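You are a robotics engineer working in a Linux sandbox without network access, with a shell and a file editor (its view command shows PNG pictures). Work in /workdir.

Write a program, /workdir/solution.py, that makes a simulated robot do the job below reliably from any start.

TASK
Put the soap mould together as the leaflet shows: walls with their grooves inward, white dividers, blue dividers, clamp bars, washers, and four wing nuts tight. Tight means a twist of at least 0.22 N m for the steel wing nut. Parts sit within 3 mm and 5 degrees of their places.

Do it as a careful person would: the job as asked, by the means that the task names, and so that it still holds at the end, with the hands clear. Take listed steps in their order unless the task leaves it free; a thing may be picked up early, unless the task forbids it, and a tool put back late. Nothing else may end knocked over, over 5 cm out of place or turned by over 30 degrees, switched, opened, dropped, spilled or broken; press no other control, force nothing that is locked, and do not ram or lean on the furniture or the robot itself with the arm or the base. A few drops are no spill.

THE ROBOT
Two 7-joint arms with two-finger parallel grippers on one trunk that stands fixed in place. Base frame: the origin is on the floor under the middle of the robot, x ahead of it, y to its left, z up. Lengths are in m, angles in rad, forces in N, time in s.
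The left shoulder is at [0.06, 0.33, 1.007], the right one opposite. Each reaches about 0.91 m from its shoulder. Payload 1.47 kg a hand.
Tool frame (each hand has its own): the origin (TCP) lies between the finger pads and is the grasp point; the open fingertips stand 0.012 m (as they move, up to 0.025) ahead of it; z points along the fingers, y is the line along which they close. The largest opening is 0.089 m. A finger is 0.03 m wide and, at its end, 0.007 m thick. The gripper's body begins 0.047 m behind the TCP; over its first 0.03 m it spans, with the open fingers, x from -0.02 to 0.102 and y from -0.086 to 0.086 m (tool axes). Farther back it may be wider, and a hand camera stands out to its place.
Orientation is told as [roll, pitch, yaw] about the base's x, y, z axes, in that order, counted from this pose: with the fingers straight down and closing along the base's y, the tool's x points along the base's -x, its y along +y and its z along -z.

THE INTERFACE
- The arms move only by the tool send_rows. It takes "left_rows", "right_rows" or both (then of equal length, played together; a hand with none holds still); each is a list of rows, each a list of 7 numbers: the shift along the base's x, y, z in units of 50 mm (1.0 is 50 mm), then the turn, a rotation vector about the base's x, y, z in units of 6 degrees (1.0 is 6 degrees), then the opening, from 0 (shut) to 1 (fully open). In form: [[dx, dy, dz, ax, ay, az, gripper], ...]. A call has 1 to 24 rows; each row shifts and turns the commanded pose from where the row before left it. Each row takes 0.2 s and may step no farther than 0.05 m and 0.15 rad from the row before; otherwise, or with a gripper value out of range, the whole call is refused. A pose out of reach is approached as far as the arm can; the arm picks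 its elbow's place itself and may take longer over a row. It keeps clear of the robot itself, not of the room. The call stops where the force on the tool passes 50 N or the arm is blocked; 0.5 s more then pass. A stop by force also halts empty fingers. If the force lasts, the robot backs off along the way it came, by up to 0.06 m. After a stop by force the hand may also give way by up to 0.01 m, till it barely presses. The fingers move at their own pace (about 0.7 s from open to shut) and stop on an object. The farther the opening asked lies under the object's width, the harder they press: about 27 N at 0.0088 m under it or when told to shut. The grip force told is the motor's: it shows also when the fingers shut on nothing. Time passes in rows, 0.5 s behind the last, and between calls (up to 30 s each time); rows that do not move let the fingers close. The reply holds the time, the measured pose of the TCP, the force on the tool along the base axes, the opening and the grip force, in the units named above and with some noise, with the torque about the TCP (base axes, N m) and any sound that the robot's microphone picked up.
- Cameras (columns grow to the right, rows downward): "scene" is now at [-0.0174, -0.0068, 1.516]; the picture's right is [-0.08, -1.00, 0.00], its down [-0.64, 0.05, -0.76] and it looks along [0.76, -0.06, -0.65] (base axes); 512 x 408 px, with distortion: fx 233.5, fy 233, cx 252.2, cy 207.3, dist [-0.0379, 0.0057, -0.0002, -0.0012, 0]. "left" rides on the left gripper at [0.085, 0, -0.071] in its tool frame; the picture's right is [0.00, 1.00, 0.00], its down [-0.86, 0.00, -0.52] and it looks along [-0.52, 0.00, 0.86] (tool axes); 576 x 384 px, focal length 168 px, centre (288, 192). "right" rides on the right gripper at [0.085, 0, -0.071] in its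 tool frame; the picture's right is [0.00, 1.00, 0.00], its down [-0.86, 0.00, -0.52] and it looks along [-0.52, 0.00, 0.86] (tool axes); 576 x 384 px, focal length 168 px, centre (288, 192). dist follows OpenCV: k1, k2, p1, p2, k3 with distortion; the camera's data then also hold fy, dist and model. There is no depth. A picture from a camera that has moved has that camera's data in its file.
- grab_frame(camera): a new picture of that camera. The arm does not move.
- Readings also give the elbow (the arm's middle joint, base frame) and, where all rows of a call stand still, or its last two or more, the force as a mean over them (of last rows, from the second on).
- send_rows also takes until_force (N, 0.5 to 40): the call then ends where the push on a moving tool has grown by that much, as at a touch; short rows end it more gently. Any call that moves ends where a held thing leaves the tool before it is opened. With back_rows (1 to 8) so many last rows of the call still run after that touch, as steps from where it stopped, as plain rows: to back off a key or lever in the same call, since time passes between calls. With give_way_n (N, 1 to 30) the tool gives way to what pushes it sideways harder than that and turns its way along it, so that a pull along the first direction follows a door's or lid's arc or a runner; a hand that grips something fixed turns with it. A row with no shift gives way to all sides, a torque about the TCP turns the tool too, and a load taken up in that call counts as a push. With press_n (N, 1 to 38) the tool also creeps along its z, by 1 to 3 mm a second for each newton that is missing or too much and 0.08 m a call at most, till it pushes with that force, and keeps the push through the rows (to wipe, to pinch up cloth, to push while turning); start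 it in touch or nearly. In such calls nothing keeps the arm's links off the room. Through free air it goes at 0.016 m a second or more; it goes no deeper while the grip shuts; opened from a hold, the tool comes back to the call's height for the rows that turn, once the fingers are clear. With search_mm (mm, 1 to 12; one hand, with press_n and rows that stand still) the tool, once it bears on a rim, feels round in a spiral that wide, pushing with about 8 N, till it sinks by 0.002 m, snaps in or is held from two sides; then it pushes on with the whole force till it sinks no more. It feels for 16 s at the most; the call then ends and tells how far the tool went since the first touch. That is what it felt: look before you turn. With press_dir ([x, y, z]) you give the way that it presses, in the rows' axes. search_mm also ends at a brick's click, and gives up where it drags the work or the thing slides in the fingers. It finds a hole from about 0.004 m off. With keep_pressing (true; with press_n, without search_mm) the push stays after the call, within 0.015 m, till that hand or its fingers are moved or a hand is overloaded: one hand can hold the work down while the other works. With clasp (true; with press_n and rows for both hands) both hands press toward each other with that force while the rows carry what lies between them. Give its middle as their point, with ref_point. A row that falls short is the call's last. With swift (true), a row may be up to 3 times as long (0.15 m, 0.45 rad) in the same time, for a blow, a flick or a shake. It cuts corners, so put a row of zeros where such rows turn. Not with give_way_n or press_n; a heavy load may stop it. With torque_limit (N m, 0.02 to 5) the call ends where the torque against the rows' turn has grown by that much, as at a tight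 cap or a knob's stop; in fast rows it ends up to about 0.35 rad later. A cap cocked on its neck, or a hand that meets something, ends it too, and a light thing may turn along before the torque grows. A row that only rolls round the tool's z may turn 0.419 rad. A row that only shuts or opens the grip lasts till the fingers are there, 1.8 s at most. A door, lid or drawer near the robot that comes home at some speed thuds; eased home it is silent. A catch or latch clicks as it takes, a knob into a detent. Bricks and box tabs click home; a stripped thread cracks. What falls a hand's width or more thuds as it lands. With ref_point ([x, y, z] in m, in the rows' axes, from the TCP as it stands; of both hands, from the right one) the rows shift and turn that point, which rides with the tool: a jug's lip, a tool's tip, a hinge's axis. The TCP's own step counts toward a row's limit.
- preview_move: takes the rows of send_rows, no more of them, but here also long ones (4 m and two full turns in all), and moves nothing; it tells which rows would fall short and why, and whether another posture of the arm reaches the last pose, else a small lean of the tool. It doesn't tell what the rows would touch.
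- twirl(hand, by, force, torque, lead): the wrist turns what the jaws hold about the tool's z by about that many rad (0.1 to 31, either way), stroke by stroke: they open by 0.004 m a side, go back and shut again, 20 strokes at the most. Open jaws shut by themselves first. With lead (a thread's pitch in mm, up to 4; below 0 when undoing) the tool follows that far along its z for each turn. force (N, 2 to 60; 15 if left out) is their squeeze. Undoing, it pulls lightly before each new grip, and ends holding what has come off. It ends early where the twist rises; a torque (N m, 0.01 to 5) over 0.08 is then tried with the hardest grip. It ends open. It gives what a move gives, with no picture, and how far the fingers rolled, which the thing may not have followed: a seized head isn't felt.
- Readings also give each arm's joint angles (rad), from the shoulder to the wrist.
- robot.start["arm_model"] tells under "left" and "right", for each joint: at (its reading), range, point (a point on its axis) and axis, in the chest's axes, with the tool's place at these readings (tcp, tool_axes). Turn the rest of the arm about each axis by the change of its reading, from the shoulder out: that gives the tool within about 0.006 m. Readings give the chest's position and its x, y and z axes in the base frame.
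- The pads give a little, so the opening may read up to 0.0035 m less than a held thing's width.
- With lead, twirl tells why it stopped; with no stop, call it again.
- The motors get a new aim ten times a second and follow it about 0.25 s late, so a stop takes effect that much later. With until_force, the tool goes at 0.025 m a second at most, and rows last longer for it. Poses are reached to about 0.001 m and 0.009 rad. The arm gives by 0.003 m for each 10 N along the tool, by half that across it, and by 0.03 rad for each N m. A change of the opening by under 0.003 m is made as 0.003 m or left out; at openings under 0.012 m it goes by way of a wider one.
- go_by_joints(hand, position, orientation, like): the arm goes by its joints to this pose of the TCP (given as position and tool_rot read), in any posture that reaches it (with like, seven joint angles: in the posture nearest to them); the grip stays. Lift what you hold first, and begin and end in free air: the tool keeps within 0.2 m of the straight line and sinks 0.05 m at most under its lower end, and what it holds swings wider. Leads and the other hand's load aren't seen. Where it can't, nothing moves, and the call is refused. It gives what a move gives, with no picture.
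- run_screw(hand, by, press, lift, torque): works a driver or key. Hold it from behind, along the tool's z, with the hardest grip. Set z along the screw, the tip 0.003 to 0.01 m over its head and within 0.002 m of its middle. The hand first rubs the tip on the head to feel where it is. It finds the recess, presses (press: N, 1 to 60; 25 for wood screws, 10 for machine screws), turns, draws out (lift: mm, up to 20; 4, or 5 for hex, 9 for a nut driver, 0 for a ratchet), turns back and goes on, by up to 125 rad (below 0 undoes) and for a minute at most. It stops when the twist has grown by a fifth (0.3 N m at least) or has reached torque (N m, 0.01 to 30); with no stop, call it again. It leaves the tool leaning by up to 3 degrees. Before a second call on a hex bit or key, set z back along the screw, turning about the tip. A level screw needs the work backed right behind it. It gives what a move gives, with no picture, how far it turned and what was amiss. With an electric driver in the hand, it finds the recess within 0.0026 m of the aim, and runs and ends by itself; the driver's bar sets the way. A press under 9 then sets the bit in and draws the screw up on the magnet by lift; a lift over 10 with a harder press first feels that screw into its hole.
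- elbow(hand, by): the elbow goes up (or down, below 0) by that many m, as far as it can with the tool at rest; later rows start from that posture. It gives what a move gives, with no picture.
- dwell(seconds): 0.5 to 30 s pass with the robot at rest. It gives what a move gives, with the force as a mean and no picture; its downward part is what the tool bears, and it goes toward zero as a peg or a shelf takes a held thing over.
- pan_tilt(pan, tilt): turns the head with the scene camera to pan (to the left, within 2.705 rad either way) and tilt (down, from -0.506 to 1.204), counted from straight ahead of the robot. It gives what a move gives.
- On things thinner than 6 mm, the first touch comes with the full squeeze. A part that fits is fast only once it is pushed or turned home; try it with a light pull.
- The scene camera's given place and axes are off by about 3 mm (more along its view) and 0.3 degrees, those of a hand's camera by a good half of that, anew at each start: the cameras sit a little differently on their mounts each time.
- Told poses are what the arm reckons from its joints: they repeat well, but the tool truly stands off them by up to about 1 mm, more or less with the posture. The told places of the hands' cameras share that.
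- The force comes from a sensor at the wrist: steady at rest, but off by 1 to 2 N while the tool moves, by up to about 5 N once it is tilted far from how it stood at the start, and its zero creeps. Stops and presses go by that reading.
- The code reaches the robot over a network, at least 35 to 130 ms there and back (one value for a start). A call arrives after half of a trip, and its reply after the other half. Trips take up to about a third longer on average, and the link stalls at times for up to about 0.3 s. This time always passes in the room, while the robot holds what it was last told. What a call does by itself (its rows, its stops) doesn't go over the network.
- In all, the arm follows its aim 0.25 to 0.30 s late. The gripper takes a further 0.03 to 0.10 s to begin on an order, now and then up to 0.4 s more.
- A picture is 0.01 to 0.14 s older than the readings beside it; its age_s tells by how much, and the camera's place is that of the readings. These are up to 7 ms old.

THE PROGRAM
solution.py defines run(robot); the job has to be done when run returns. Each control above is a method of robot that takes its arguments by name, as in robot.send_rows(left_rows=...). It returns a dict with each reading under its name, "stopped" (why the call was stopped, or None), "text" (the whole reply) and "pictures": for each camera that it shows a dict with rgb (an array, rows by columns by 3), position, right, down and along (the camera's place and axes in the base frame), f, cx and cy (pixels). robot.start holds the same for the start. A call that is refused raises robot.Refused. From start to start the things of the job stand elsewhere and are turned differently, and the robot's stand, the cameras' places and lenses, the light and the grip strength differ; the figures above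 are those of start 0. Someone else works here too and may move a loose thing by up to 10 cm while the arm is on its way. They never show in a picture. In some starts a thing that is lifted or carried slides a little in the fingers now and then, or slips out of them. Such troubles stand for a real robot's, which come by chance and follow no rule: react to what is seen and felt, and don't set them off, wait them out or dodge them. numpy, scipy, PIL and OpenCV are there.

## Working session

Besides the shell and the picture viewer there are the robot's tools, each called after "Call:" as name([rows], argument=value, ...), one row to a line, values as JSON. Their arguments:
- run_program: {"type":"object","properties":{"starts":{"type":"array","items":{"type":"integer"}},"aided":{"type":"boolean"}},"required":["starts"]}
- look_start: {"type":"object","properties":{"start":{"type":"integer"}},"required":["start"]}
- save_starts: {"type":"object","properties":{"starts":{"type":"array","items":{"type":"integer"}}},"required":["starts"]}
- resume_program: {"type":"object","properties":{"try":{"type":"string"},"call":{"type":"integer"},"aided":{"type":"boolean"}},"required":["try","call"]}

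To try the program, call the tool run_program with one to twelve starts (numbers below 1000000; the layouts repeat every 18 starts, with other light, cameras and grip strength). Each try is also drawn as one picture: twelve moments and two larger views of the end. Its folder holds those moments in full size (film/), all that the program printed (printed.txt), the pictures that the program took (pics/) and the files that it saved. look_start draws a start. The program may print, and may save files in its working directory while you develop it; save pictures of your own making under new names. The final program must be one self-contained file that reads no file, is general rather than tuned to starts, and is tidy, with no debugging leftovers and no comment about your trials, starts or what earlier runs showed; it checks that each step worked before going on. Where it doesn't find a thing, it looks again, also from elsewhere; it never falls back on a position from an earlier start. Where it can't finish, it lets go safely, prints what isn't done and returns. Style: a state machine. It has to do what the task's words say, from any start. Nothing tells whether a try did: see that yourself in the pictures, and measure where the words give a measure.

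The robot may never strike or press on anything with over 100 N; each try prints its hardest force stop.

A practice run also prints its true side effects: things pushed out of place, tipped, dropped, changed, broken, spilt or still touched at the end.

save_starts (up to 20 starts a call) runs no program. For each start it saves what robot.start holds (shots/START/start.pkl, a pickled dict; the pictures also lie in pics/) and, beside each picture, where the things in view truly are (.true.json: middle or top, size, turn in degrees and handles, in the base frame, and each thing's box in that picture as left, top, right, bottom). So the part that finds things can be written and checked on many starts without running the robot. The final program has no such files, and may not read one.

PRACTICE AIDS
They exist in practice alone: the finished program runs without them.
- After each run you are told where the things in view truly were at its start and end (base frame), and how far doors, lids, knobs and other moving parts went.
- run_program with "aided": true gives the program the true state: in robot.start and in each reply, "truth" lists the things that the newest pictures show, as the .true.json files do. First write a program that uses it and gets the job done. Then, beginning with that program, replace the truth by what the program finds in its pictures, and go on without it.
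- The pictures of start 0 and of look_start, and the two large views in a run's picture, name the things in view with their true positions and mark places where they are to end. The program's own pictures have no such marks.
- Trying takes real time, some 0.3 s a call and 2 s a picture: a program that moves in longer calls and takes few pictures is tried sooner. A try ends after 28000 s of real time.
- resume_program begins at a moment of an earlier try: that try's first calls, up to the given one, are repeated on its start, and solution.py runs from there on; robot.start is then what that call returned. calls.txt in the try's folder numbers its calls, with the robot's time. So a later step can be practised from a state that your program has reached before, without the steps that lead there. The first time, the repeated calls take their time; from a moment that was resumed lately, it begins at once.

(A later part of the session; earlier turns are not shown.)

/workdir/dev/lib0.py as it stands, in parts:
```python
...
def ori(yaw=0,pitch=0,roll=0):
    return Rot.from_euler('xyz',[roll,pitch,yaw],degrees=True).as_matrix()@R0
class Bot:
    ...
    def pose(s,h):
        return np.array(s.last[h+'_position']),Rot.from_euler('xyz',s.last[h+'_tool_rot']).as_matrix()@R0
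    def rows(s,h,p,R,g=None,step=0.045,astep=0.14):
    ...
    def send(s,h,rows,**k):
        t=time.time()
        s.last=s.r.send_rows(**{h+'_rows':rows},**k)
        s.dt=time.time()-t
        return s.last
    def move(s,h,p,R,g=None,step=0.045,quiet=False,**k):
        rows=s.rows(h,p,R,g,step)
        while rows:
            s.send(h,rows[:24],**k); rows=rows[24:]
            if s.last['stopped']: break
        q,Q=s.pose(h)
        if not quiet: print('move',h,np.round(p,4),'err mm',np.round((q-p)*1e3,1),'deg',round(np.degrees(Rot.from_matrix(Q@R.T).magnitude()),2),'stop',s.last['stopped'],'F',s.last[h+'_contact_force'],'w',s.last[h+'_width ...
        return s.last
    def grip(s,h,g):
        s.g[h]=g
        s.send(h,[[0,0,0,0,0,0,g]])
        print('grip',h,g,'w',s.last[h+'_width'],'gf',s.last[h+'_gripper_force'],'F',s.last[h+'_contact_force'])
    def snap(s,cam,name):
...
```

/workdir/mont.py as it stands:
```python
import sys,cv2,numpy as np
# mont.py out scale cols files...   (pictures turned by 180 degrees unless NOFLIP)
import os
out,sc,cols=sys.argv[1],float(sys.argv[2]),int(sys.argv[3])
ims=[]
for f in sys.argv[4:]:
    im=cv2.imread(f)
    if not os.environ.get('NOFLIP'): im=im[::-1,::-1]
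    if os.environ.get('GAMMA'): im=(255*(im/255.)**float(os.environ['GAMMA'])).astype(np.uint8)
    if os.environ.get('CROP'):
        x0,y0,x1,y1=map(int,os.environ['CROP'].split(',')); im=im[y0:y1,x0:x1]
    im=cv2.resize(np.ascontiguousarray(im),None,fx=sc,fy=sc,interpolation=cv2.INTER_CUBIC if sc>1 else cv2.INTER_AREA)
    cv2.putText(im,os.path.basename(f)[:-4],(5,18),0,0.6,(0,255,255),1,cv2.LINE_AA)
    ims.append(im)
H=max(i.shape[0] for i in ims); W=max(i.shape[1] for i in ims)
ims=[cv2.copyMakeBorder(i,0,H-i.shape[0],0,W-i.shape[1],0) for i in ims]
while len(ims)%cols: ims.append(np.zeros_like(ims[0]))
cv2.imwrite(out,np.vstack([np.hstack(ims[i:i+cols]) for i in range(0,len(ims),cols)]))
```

View /workdir/tmp/a.png

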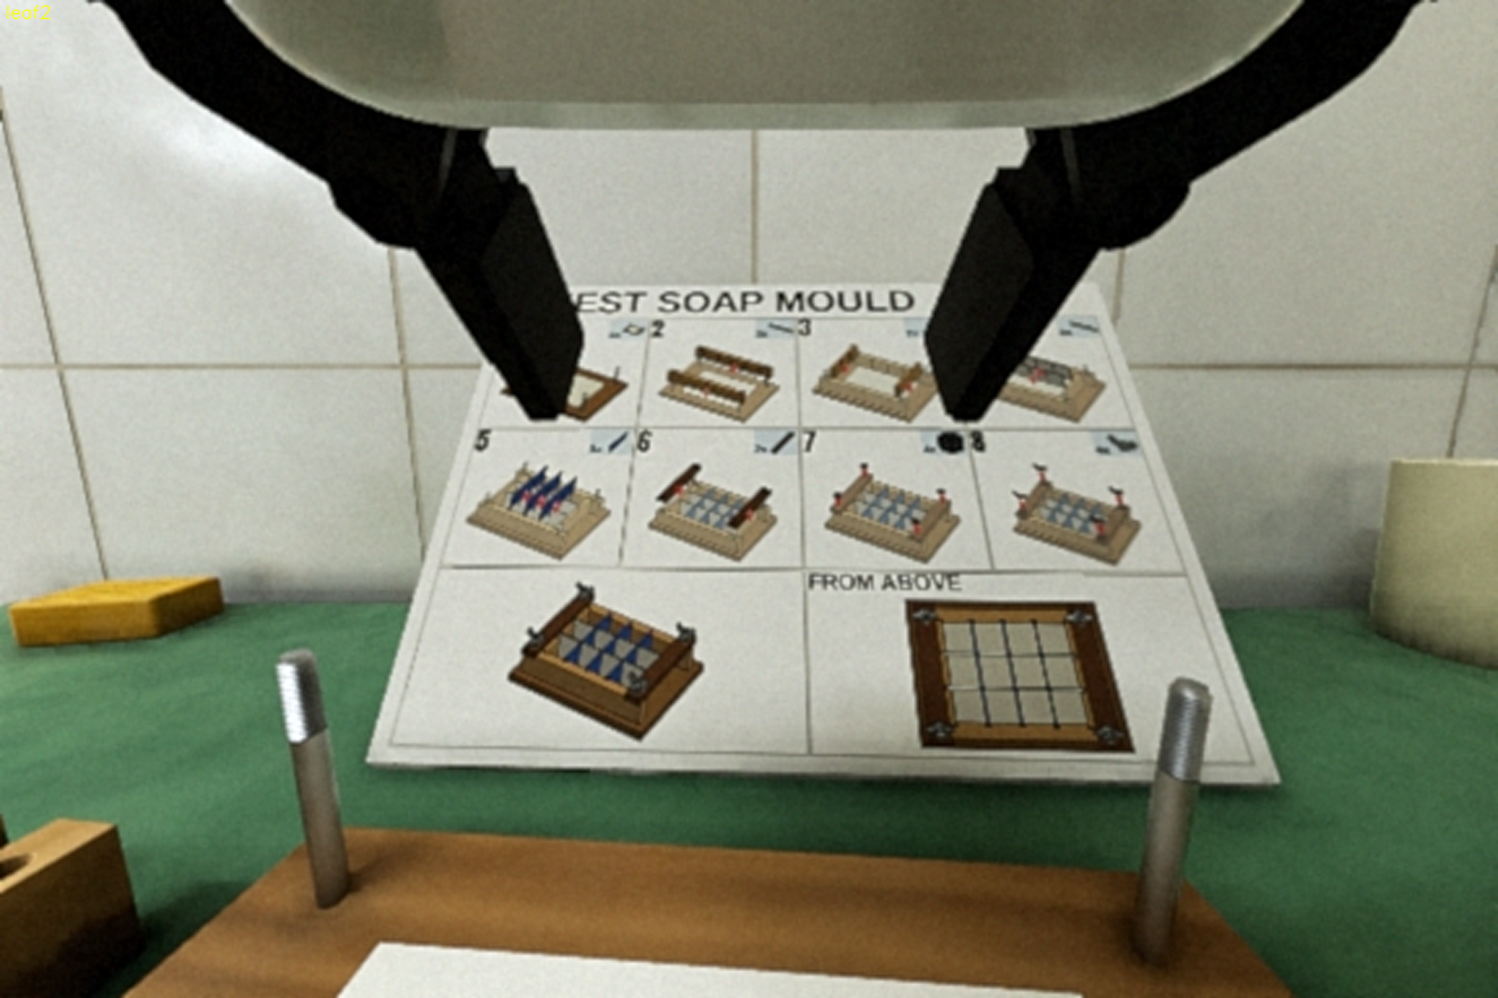

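View /workdir/tmp/b.png

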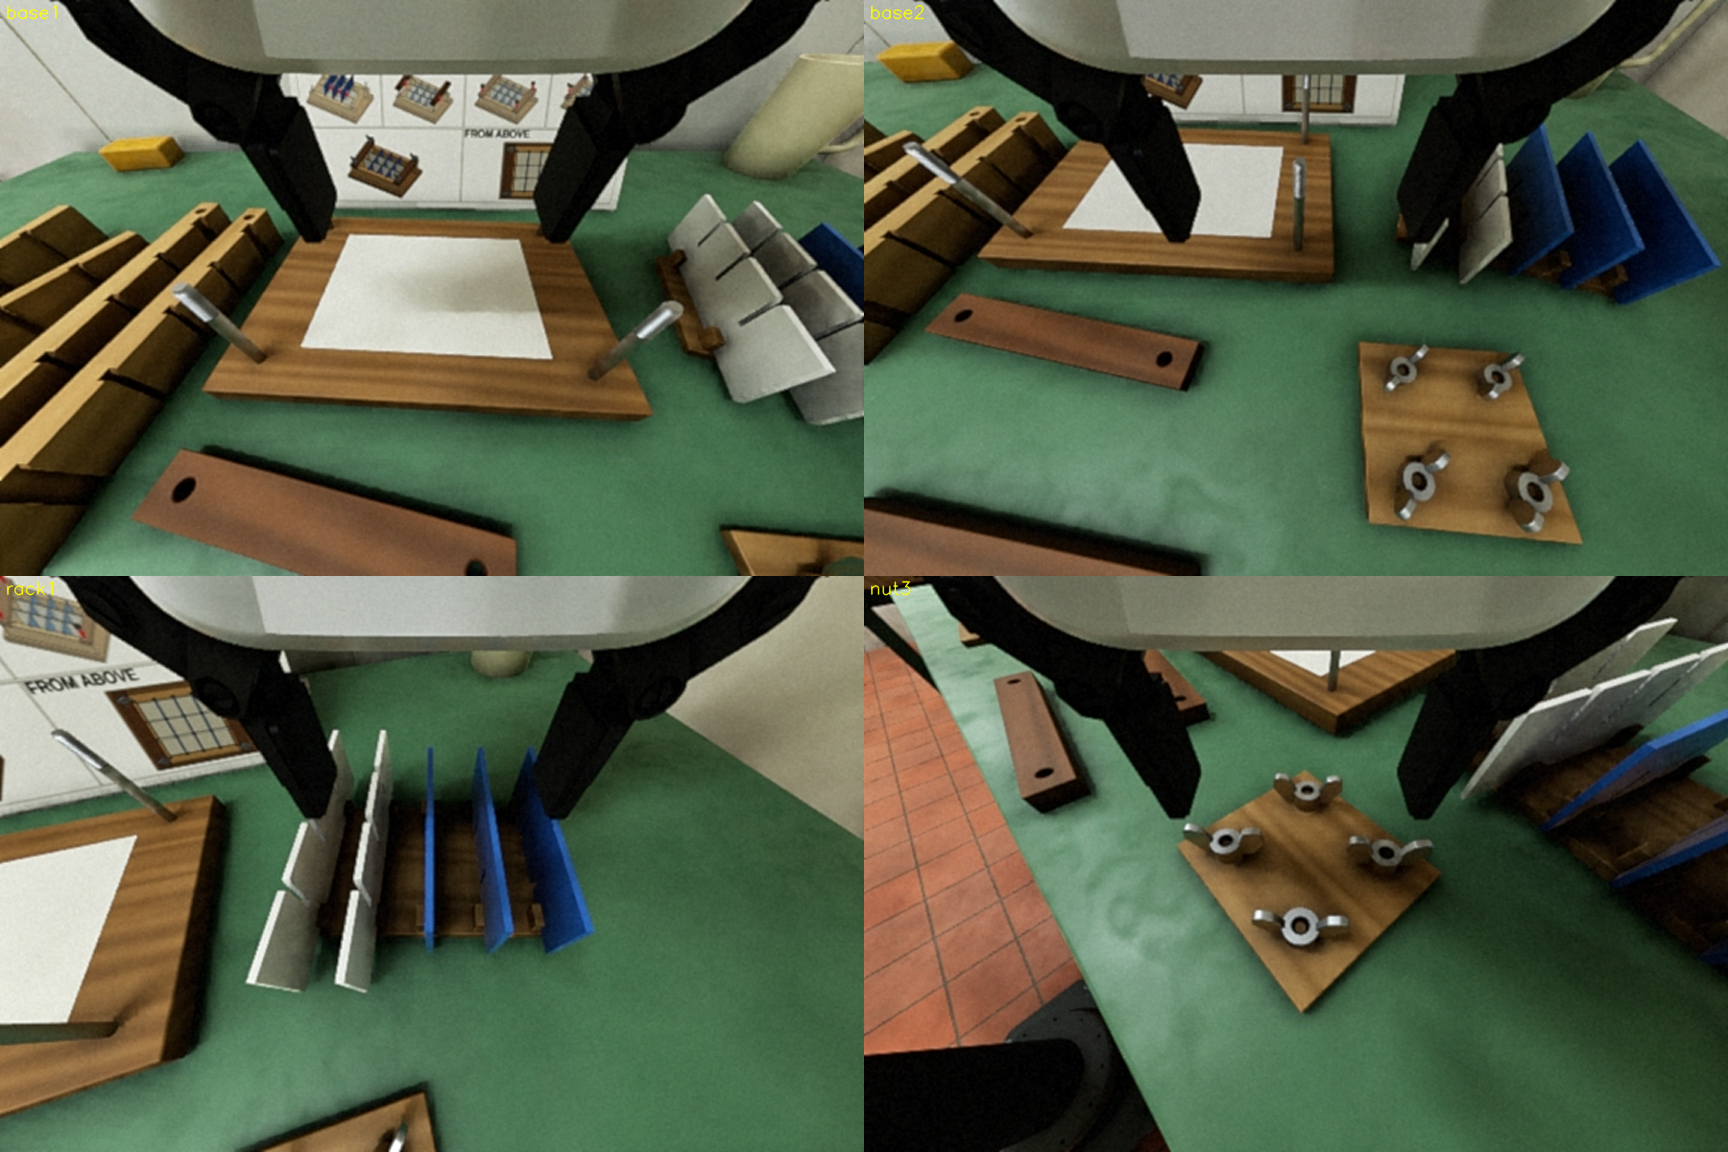

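View /workdir/tmp/c.png

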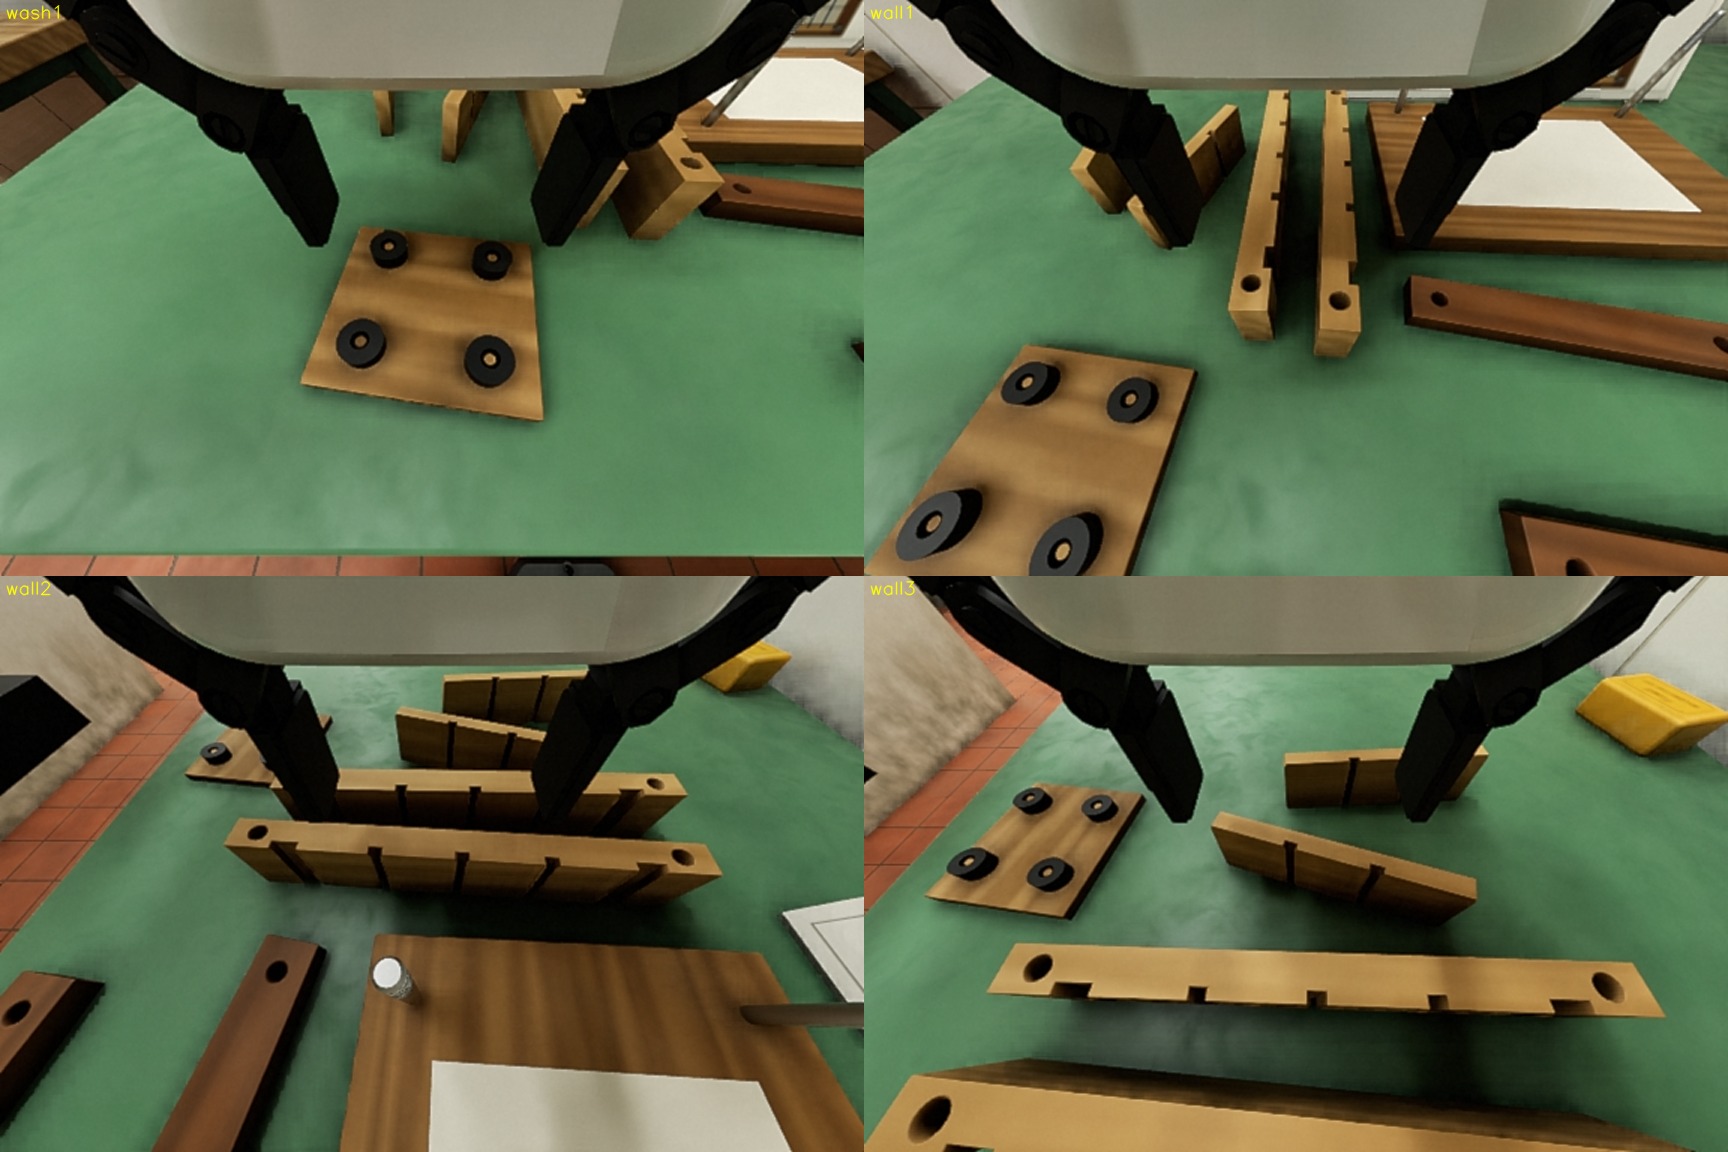

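```bash
cd /workdir; cat > dev/vis.py <<'E'
import pickle, numpy as np, cv2
def load(f):
    p,d=pickle.load(open(f,'rb')); return p,d
def camR(p): return np.array([p['right'],p['down'],p['along']],float)
def project(p,X):
    c=(np.asarray(X,float)-np.asarray(p['position']))@camR(p).T
    x=c[...,0]/c[...,2]; y=c[...,1]/c[...,2]
    if 'dist' in p:
        k1,k2,p1,p2,k3=p['dist']; r2=x*x+y*y; k=1+k1*r2+k2*r2*r2+k3*r2**3
        x,y=x*k+2*p1*x*y+p2*(r2+2*x*x), y*k+p1*(r2+2*y*y)+2*p2*x*y
    return np.stack([p['f']*x+p['cx'],p.get('fy',p['f'])*y+p['cy']],-1)
def ortho(p,o,ex,ey,w,h,res,grid=0.01,gamma=0.7):
    us=np.arange(-w/2,w/2,res); vs=np.arange(-h/2,h/2,res)
    U,V=np.meshgrid(us,vs)
    X=np.array(o)+U[...,None]*np.array(ex)+V[...,None]*np.array(ey)
    uv=project(p,X).astype(np.float32)
    im=cv2.remap(p['rgb'][...,::-1].copy(),uv[...,0],uv[...,1],cv2.INTER_CUBIC)
    im=(255*(im/255.)**gamma).astype(np.uint8)
    if grid:
        for k in range(-40,41):
            x=int(round((k*grid+w/2)/res)); y=int(round((k*grid+h/2)/res))
            if 0<=x<im.shape[1]:
                cv2.line(im,(x,0),(x,8),(0,0,255),1); cv2.putText(im,f'{k*grid*1000:.0f}',(x-8,20),0,0.35,(0,0,255),1)
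            if 0<=y<im.shape[0]:
                cv2.line(im,(0,y),(8,y),(0,0,255),1); cv2.putText(im,f'{k*grid*1000:.0f}',(10,y+4),0,0.35,(0,0,255),1)
            for j in range(-40,41):
                y=int(round((j*grid+h/2)/res))
                if 0<=x<im.shape[1] and 0<=y<im.shape[0]: cv2.circle(im,(x,y),1,(255,0,255),-1)
    return im
def dirs(yaw):
    a=np.radians(yaw); return np.array([np.cos(a),np.sin(a),0]),np.array([np.sin(a),-np.cos(a),0])
E
python3 - <<'E'
import sys; sys.path.insert(0,'/workdir/dev')
from vis import *
R='/workdir/runs/002_start0/'
a=ortho(load(R+'wall3.pkl')[0],[0.727,0.201,0.785],*dirs(178),0.29,0.05,0.0002)
b=ortho(load(R+'wall3.pkl')[0],[0.739,0.264,0.785],*dirs(161),0.29,0.04,0.0002)
c=ortho(load(R+'base2.pkl')[0],[0.6,0.009,0.755],*dirs(-101),0.29,0.05,0.0002)
p=load(R+'base1.pkl')[0]
ex,ey=dirs(-20)
d=ortho(p,[0.754,-0.291,0.775]-ey*0.002,ex,[0,0,-1],0.29,0.08,0.0002)
cv2.imwrite('/workdir/tmp/a.png',np.vstack([a,b,c,d]))
p=load(R+'wall2.pkl')[0]
a=ortho(p,[0.763,-0.046,0.758],*dirs(-93),0.32,0.23,0.0004)
p=load(R+'base1.pkl')[0]
b=ortho(p,[0.763,-0.046,0.758],*dirs(-93),0.32,0.23,0.0004)
c=ortho(p,[0.763,-0.046,0.839],*dirs(-93),0.32,0.23,0.0004)
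d=ortho(load(R+'wall2.pkl')[0],[0.763,-0.046,0.839],*dirs(-93),0.32,0.23,0.0004)
cv2.imwrite('/workdir/tmp/b.png',np.vstack([np.hstack([a,b]),np.hstack([c,d])]))
E
```

```text
(no output)
```

View /workdir/tmp/a.png

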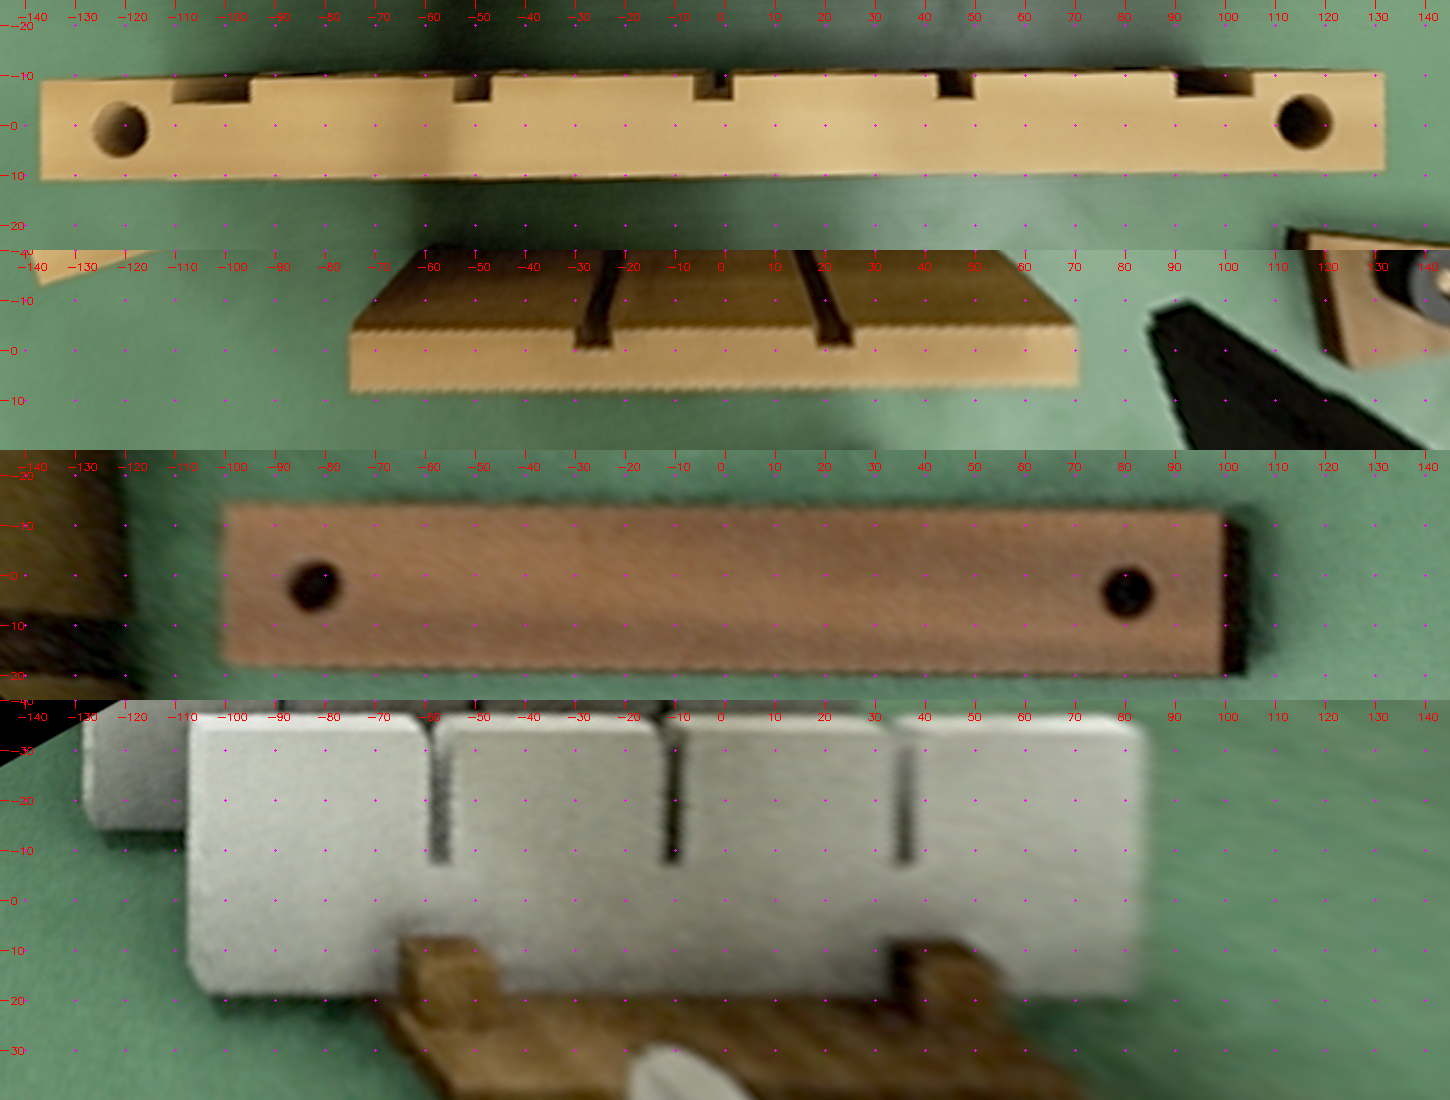

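View /workdir/tmp/b.png

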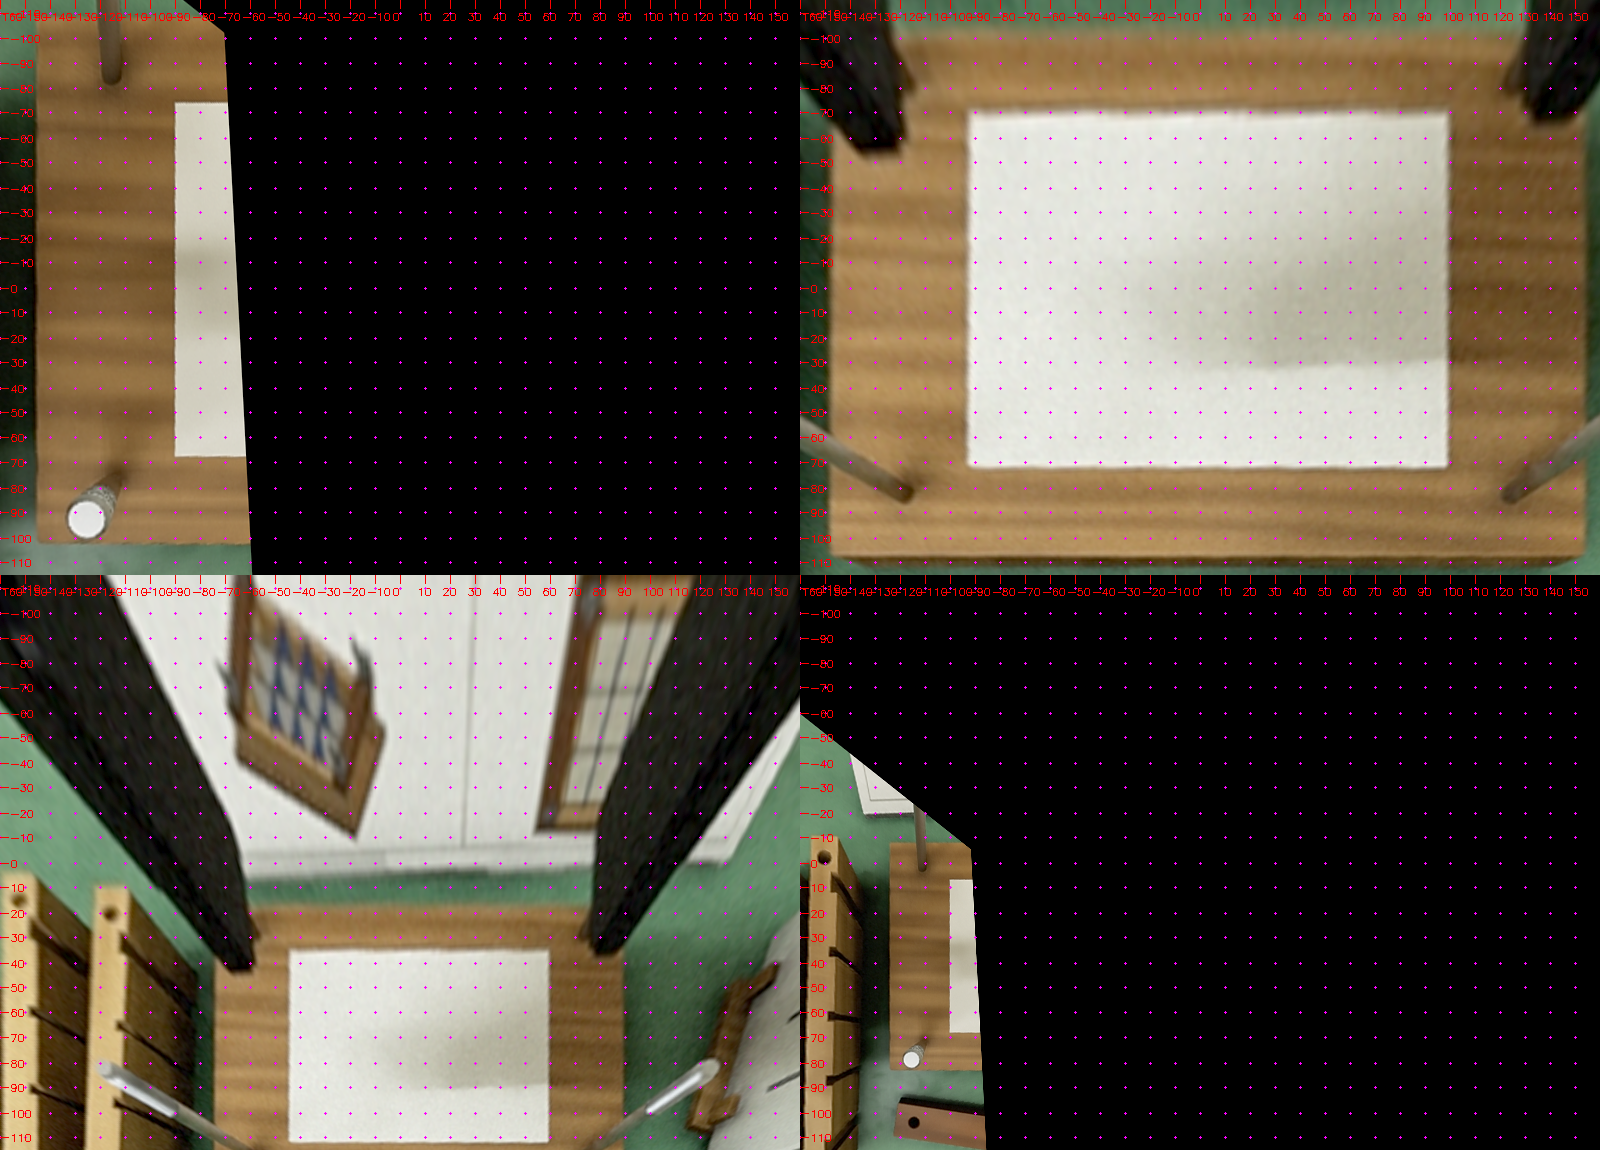

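```bash
cd /workdir; python3 - <<'E'
import json
S=set()
for s in range(18):
    for c in ['scene','left','right']:
        for t in json.load(open(f'/workdir/shots/{s}/pics/000_{c}.true.json'))['things']:
            S.add((t['name'],tuple(t['size']),tuple(t['foot_top_z'])))
for x in sorted(S): print(x)
E
cat > dev/e2.py <<'E'
def thing(b,name):
    return [t for t in b.last['truth'] if t['name']==name]
def run(robot):
    b=Bot(robot)
    t=thing(b,'mould base')[0]
    a=np.radians(t['yaw']); ex=np.array([np.cos(a),np.sin(a),0]); ey=np.array([-np.sin(a),np.cos(a),0])
    c=np.array(t['centre']); c[2]=0
    s=c+0.118*ex-0.08*ey
    print(s)
    b.move('left',[0.35,0.4,1.05],ori())
    b.move('right',s+[0,0,0.89],ori(),0.4)
    b.snap('right','s1')
    b.move('right',s+[0,0,0.81],ori(),0.4,step=0.01,until_force=8)
    b.snap('right','s2')
    b.grip('right',0)
    b.snap('right','s3')
    for i in range(4):
        r=b.send('right',[[-0.1,0,0,0,0,0,0]],until_force=15)
        print(r['right_position'],r['right_contact_force'],r['right_ft_torque'],r['stopped'])
        b.snap('right','s4'); print(thing(b,'mould base'))
    b.grip('right',0.4)
    b.move('right',s+[-0.02,0,0.89],ori(),0.4)
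    # finger geometry at several openings, touching the table
    b.move('right',[0.55,-0.42,0.89],ori(),0.4)
    for g in [0,0.1,0.2,0.3,0.45,0.7,1.0]:
        b.move('right',[0.55,-0.42,0.78],ori(),g,quiet=True)
        b.grip('right',g)
        b.snap('right',f'f{int(g*100)}')
        b.move('right',[0.55,-0.42,0.745],ori(),g,step=0.002,until_force=3)
        print(b.last['right_position'])
    print(b.last['text'])
    b.move('right',[0.55,-0.42,0.9],ori(),g)
E
cat dev/lib0.py dev/e2.py > solution.py
```

```text
('clamp bar', (0.196, 0.032, 0.015), (0.74, 0.755))
('long mould wall', (0.268, 0.02, 0.045), (0.74, 0.785))
('long white divider', (0.194, 0.004, 0.055), (0.748, 0.803))
('mould base', (0.296, 0.208, 0.099), (0.74, 0.839))
('short blue divider', (0.148, 0.004, 0.055), (0.748, 0.803))
('short mould wall', (0.148, 0.012, 0.045), (0.74, 0.785))
('thick washer', (0.022, 0.022, 0.009), (0.748, 0.757))
```

Call:
run_program(starts=[0], aided=true)

```text
start 0: the program ran to its end; ended at 56 s after 47 calls; force stops 0; side effects: none; picture: runs/003_start0/film.png
truly, at the start (base frame, m): mould base middle [0.763, -0.046, 0.789], turned -93.0 degrees; long mould wall middle [0.716, 0.149, 0.762], turned 176.0 degrees; short mould wall middle [0.739, 0.264, 0.762], turned 161.0 degrees; clamp bar middle [0.48, -0.011, 0.747], turned -98.0 degrees; long mould wall middle [0.727, 0.201, 0.762], turned 178.0 degrees; short mould wall middle [0.783, 0.348, 0.762], turned -176.0 degrees; clamp bar middle [0.6, 0.009, 0.747], turned -101.0 degrees; long white divider middle [0.754, -0.291, 0.775], turned -20.0 degrees; long white divider middle [0.74, -0.329, 0.775], turned -20.0 degrees; short blue divider middle [0.727, -0.366, 0.775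], turned -20.0 degrees; short blue divider middle [0.713, -0.404, 0.775], turned -20.0 degrees; short blue divider middle [0.7, -0.442, 0.775], turned -20.0 degrees; thick washer middle [0.506, 0.335, 0.752], turned -98.0 degrees; thick washer middle [0.564, 0.327, 0.752], turned -98.0 degrees; thick washer middle [0.498, 0.276, 0.752], turned -98.0 degrees; thick washer middle [0.555, 0.268, 0.752], turned -98.0 degrees
truly, at the end (base frame, m): mould base middle [0.751, -0.049, 0.789], turned -96.0 degrees; long mould wall middle [0.716, 0.149, 0.762], turned 176.0 degrees; short mould wall middle [0.739, 0.264, 0.762], turned 161.0 degrees; clamp bar middle [0.48, -0.011, 0.747], turned -98.0 degrees; long mould wall middle [0.727, 0.201, 0.762], turned 178.0 degrees; short mould wall middle [0.783, 0.348, 0.762], turned -176.0 degrees; clamp bar middle [0.6, 0.009, 0.747], turned -101.0 degrees; long white divider middle [0.754, -0.291, 0.775], turned -20.0 degrees; long white divider middle [0.74, -0.329, 0.775], turned -20.0 degrees; short blue divider middle [0.727, -0.366, 0.775], turned -20.0 degrees; short blue divider middle [0.713, -0.404, 0.775], turned -20.0 degrees; short blue divider middle [0.7, -0.442, 0.775], turned -20.0 degrees; thick washer middle [0.506, 0.335, 0.752], turned -98.0 degrees; thick washer middle [0.564, 0.327, 0.752], turned -98.0 degrees; thick washer middle [0.498, 0.276, 0.752], turned -98.0 degrees; thick washer middle [0.555, 0.268, 0.752], turned -98.0 degrees
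.45
move right [ 0.55  -0.42   0.745] err mm [ 0.2  0.4 19.9] deg 0.16 stop stopped in row 10 (right hand): the force on the tool changed by as much as was asked; the commanded pose now lies on the row's line, as far along as the tool got F [0.0, -0.2, 0.3] w 0.0269 t 38.5 dt 1.36
[0.5502, -0.4196, 0.7649]
grip right 0.45 w 0.04 gf 0.0 F [0.0, -0.2, -0.2]
snap f45 0.44
move right [ 0.55  -0.42   0.745] err mm [ 0.2  0.3 19. ] deg 0.29 stop stopped in row 11 (right hand): the force on the tool changed by as much as was asked; the commanded pose now lies on the row's line, as far along as the tool got F [-0.1, -0.1, 0.2] w 0.04 t 43.6 dt 1.45
[0.5502, -0.4197, 0.764]
grip right 0.7 w 0.0621 gf 0.0 F [0.0, -0.2, 0.0]
snap f70 0.43
move right [ 0.55  -0.42   0.745] err mm [-0.1 -0.5 15.4] deg 0.26 stop stopped in row 12 (right hand): the force on the tool changed by as much as was asked; the commanded pose now lies on the row's line, as far along as the tool got F [-0.3, -0.3, 0.7] w 0.0621 t 49.0 dt 1.56
[0.5499, -0.4205, 0.7604]
grip right 1.0 w 0.0888 gf 0.0 F [0.2, -0.1, 0.0]
snap f100 0.68
move right [ 0.55  -0.42   0.745] err mm [-0.3  0.   7.1] deg 0.4 stop stopped in row 16 (right hand): the force on the tool changed by as much as was asked; the commanded pose now lies on the row's line, as far along as the tool got F [0.2, -0.2, 0.3] w 0.0888 t 54.9 dt 1.88
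[0.5497, -0.42, 0.7521]
time: 54.9
left_position: [0.3505, 0.3996, 1.0499]
left_tool_rot: [0.0, 0.0, 0.0]
left_contact_force: [-0.1, 0.3, -0.3]
left_ft_torque: [-0.04, -0.01, 0.0]
left_width: 0.0888
left_gripper_force: 0.1
left_joint angles: [0.62, -0.794, -0.583, 2.332, -0.405, 1.518, -2.934]
left_elbow: [-0.0681, 0.457, 1.2439]
right_position: [0.5497, -0.42, 0.7521]
right_tool_rot: [0.007, 0.0, 0.0]
right_contact_force: [0.2, -0.2, 0.3]
right_ft_torque: [-0.01, -0.01, 0.02]
right_width: 0.0888
right_gripper_force: 0.1
right_joint angles: [1.991, -0.803, -2.121, 2.063, -0.946, 0.848, -2.7]
right_elbow: [0.1948, -0.5209, 1.1909]
right joints allow a turn about the tool's z of: [6.283, -0.524]
chest position: [0.0001, -0.0, 1.0069]
chest axes: [[1.0, 0.0, 0.0], [0.0, 1.0, 0.0], [0.0, 0.0, 1.0]]
head pan, tilt: [-0.08, 0.702]
stopped in row 16 (right hand): the force on the tool changed by as much as was asked; the commanded pose now lies on the row's line, as far along as the tool got
move right [ 0.55 -0.42  0.9 ] err mm [0.5 1.1 0.5] deg 0.21 stop None F [0.0, -0.2, -0.1] w 0.0888 t 56.4 dt 0.75
```

```bash
cd /workdir; R=runs/003_start0; sed 's/the force on the tool changed.*got//' $R/printed.txt | cut -c1-220 | head -48; GAMMA=0.6 python3 mont.py tmp/a.png 1 3 $R/s1.png $R/s2.png $R/s3.png $R/f0.png $R/f10.png $R/f20.png $R/f30.png $R/f45.png $R/f70.png
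```

```text
[ 0.67693399 -0.15965141  0.        ]
move left [0.35 0.4  1.05] err mm [ 0.6 -0.4  0. ] deg 0.0 stop None F [0.1, 0.3, 0.1] w 0.0888 t 2.6 dt 1.28
move right [ 0.6769 -0.1597  0.89  ] err mm [ 0.4 -0.4 -0.3] deg 0.28 stop None F [0.2, 0.5, 0.2] w 0.0352 t 5.0 dt 1.2
snap s1 0.69
move right [ 0.6769 -0.1597  0.81  ] err mm [-0.2  0.7 -0.1] deg 0.16 stop None F [0.1, -0.1, 0.1] w 0.0352 t 9.0 dt 1.98
snap s2 0.45
grip right 0 w 0.0077 gf 27.1 F [-0.8, -2.4, 0.5]
snap s3 0.66
[0.6723, -0.1582, 0.809] [3.1, -0.4, 0.0] [0.03, -0.05, -0.01] None
snap s4 0.48
[{'name': 'mould base', 'centre': [0.761, -0.045, 0.789], 'size': [0.296, 0.208, 0.099], 'yaw': -94.0, 'tilt': 0, 'foot_top_z': [0.74, 0.839]}]
[0.6669, -0.1575, 0.809] [3.0, 2.0, -0.1] [0.07, -0.02, -0.02] None
snap s4 0.52
[{'name': 'mould base', 'centre': [0.758, -0.046, 0.79], 'size': [0.296, 0.208, 0.099], 'yaw': -95.0, 'tilt': 0, 'foot_top_z': [0.74, 0.839]}]
[0.6617, -0.1574, 0.8089] [1.8, 2.1, 0.0] [0.02, -0.01, 0.03] None
snap s4 0.49
[{'name': 'mould base', 'centre': [0.754, -0.047, 0.789], 'size': [0.296, 0.208, 0.099], 'yaw': -96.0, 'tilt': 0, 'foot_top_z': [0.74, 0.839]}]
[0.6567, -0.1575, 0.8087] [3.2, 1.6, -0.1] [0.02, -0.05, 0.02] None
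snap s4 0.48
[{'name': 'mould base', 'centre': [0.751, -0.049, 0.789], 'size': [0.296, 0.208, 0.099], 'yaw': -96.0, 'tilt': 0, 'foot_top_z': [0.74, 0.839]}]
grip right 0.4 w 0.0352 gf 0.0 F [0.1, -0.2, -0.1]
move right [ 0.6569 -0.1597  0.89  ] err mm [-0.3 -0.6 -0.6] deg 0.23 stop None F [0.3, -0.1, -0.3] w 0.0352 t 16.7 dt 0.8
move right [ 0.55 -0.42  0.89] err mm [1.1 1.8 0.1] deg 0.23 stop None F [0.1, -0.1, 0.0] w 0.0352 t 19.5 dt 1.5
grip right 0 w 0.0 gf 19.9 F [0.0, 0.0, 0.0]
snap f0 0.48
move right [ 0.55  -0.42   0.745] err mm [-0.7 -0.7 19.1] deg 0.29 stop stopped in row 11 (right hand):  F [-0.1, -0.2, 0.3] w 0.0 t 25.3 dt 1.62
[0.5493, -0.4207, 0.7641]
grip right 0.1 w 0.0099 gf 0.0 F [0.1, -0.1, -0.2]
snap f10 0.7
move right [ 0.55  -0.42   0.745] err mm [-0.5 -0.3 20. ] deg 0.23 stop stopped in row 10 (right hand):  F [0.1, -0.3, 0.3] w 0.0099 t 29.9 dt 1.44
[0.5495, -0.4203, 0.765]
grip right 0.2 w 0.0179 gf 0.0 F [0.0, -0.2, -0.2]
snap f20 0.48
move right [ 0.55  -0.42   0.745] err mm [ 0.1 -0.9 20.2] deg 0.29 stop stopped in row 10 (right hand):  F [0.2, -0.3, 0.4] w 0.0179 t 34.2 dt 1.38
[0.5501, -0.4209, 0.7652]
grip right 0.3 w 0.0269 gf 0.0 F [0.2, 0.0, 0.0]
snap f30 0.45
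move right [ 0.55  -0.42   0.745] err mm [ 0.2  0.4 19.9] deg 0.16 stop stopped in row 10 (right hand):  F [0.0, -0.2, 0.3] w 0.0269 t 38.5 dt 1.36
[0.5502, -0.4196, 0.7649]
grip right 0.45 w 0.04 gf 0.0 F [0.0, -0.2, -0.2]
snap f45 0.44
move right [ 0.55  -0.42   0.745] err mm [ 0.2  0.3 19. ] deg 0.29 stop stopped in row 11 (right hand):  F [-0.1, -0.1, 0.2] w 0.04 t 43.6 dt 1.45
[0.5502, -0.4197, 0.764]
grip right 0.7 w 0.0621 gf 0.0 F [0.0, -0.2, 0.0]
snap f70 0.43
move right [ 0.55  -0.42   0.745] err mm [-0.1 -0.5 15.4] deg 0.26 stop stopped in row 12 (right hand):  F [-0.3, -0.3, 0.7] w 0.0621 t 49.0 dt 1.56
[0.5499, -0.4205, 0.7604]
grip right 1.0 w 0.0888 gf 0.0 F [0.2, -0.1, 0.0]
```

View /workdir/tmp/a.png

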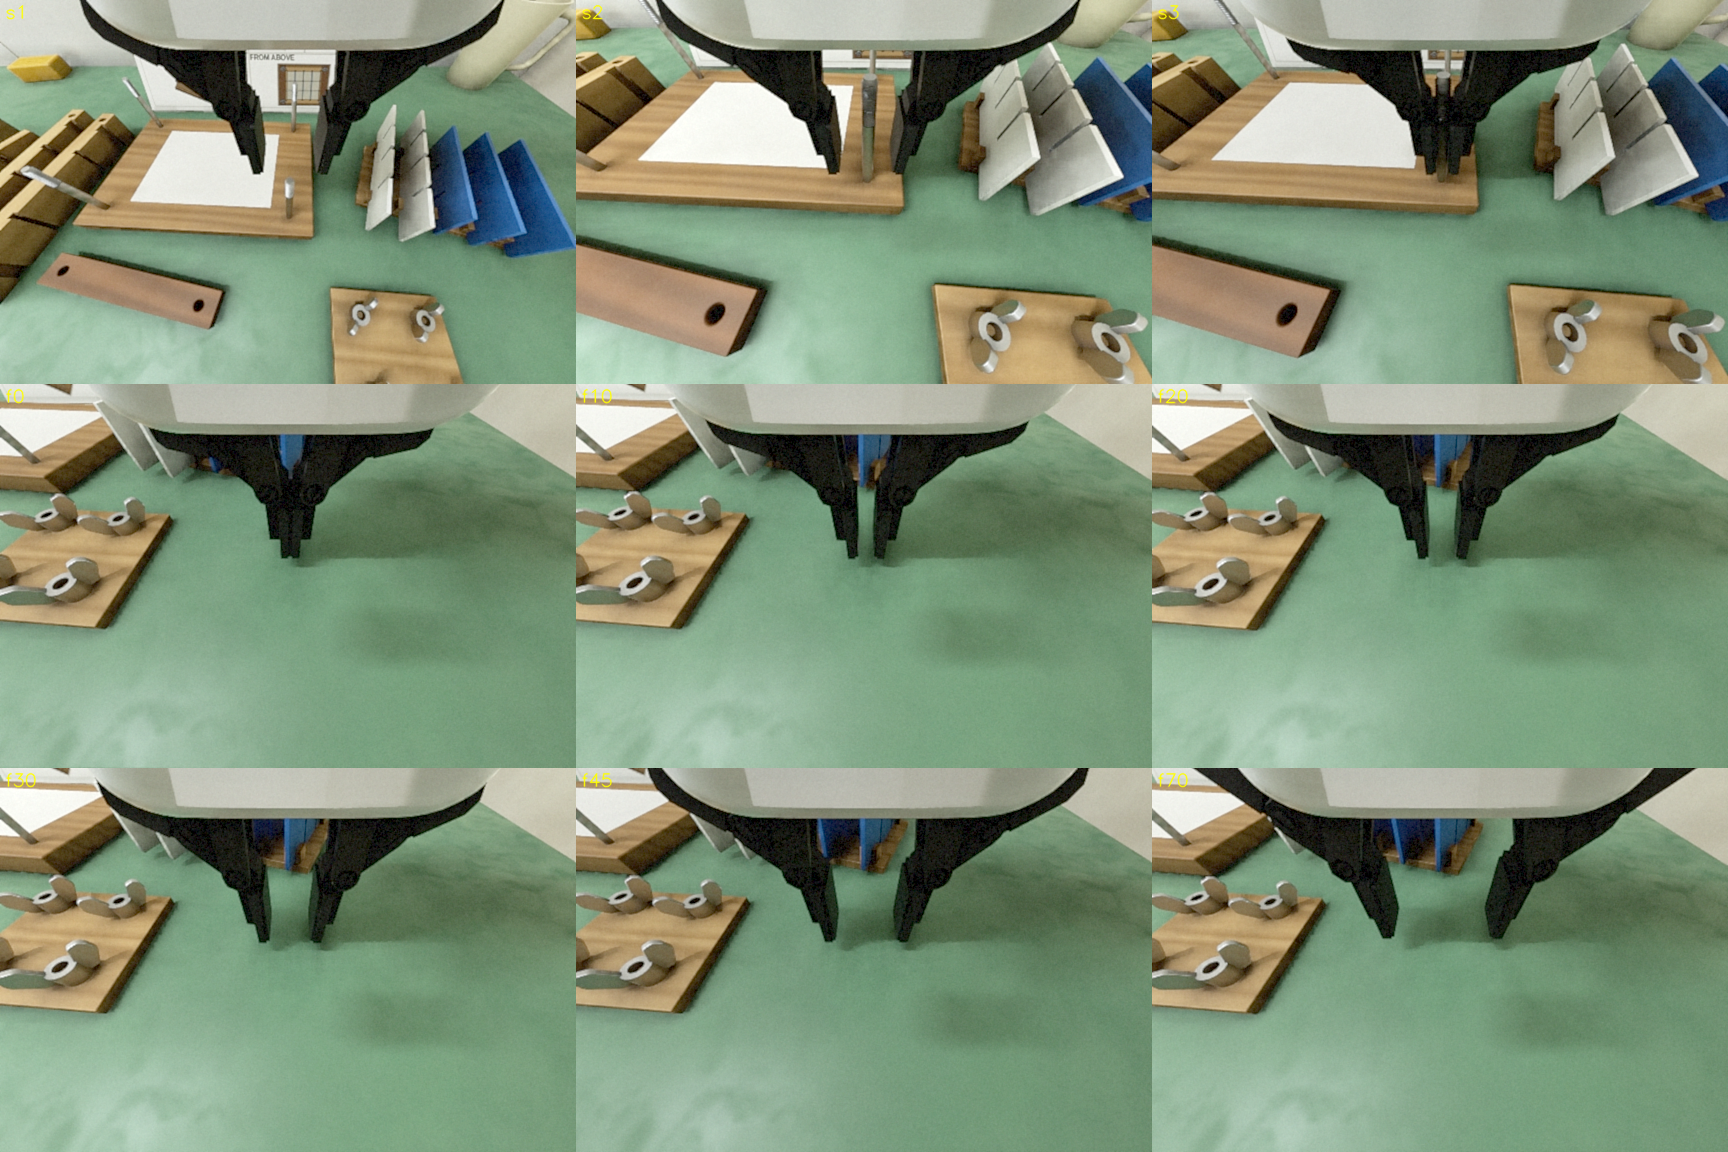

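```bash
cd /workdir; python3 - <<'E'
import sys; sys.path.insert(0,'/workdir/dev')
from vis import *
ims=[]
for s in range(18):
    d=pickle.load(open(f'shots/{s}/start.pkl','rb'))
    im=ortho(d['pictures']['scene'],[0.66,-0.0,0.745],[0,-1,0],[-1,0,0],1.1,0.64,0.002,grid=0,gamma=0.8)
    def px(x,y): return (int((0.55-y)/0.002),int((0.98-x)/0.002))
    for y in np.arange(-0.5,0.51,0.1):
        for x in np.arange(0.4,0.95,0.1): cv2.circle(im,px(x,y),1,(255,0,255),-1)
    cv2.line(im,px(0.35,0),px(0.98,0),(255,255,0),1)
    for sy in (0.33,-0.33): cv2.circle(im,px(0.06,sy),int(0.70/0.002),(0,255,255),1)
    cv2.putText(im,str(s),(5,25),0,1,(0,0,255),2)
    ims.append(im)
cv2.imwrite('tmp/a.png',np.vstack([np.hstack(ims[i*3:i*3+3]) for i in range(3)]))
cv2.imwrite('tmp/b.png',np.vstack([np.hstack(ims[i*3:i*3+3]) for i in range(3,6)]))
E
```

```text
(no output)
```

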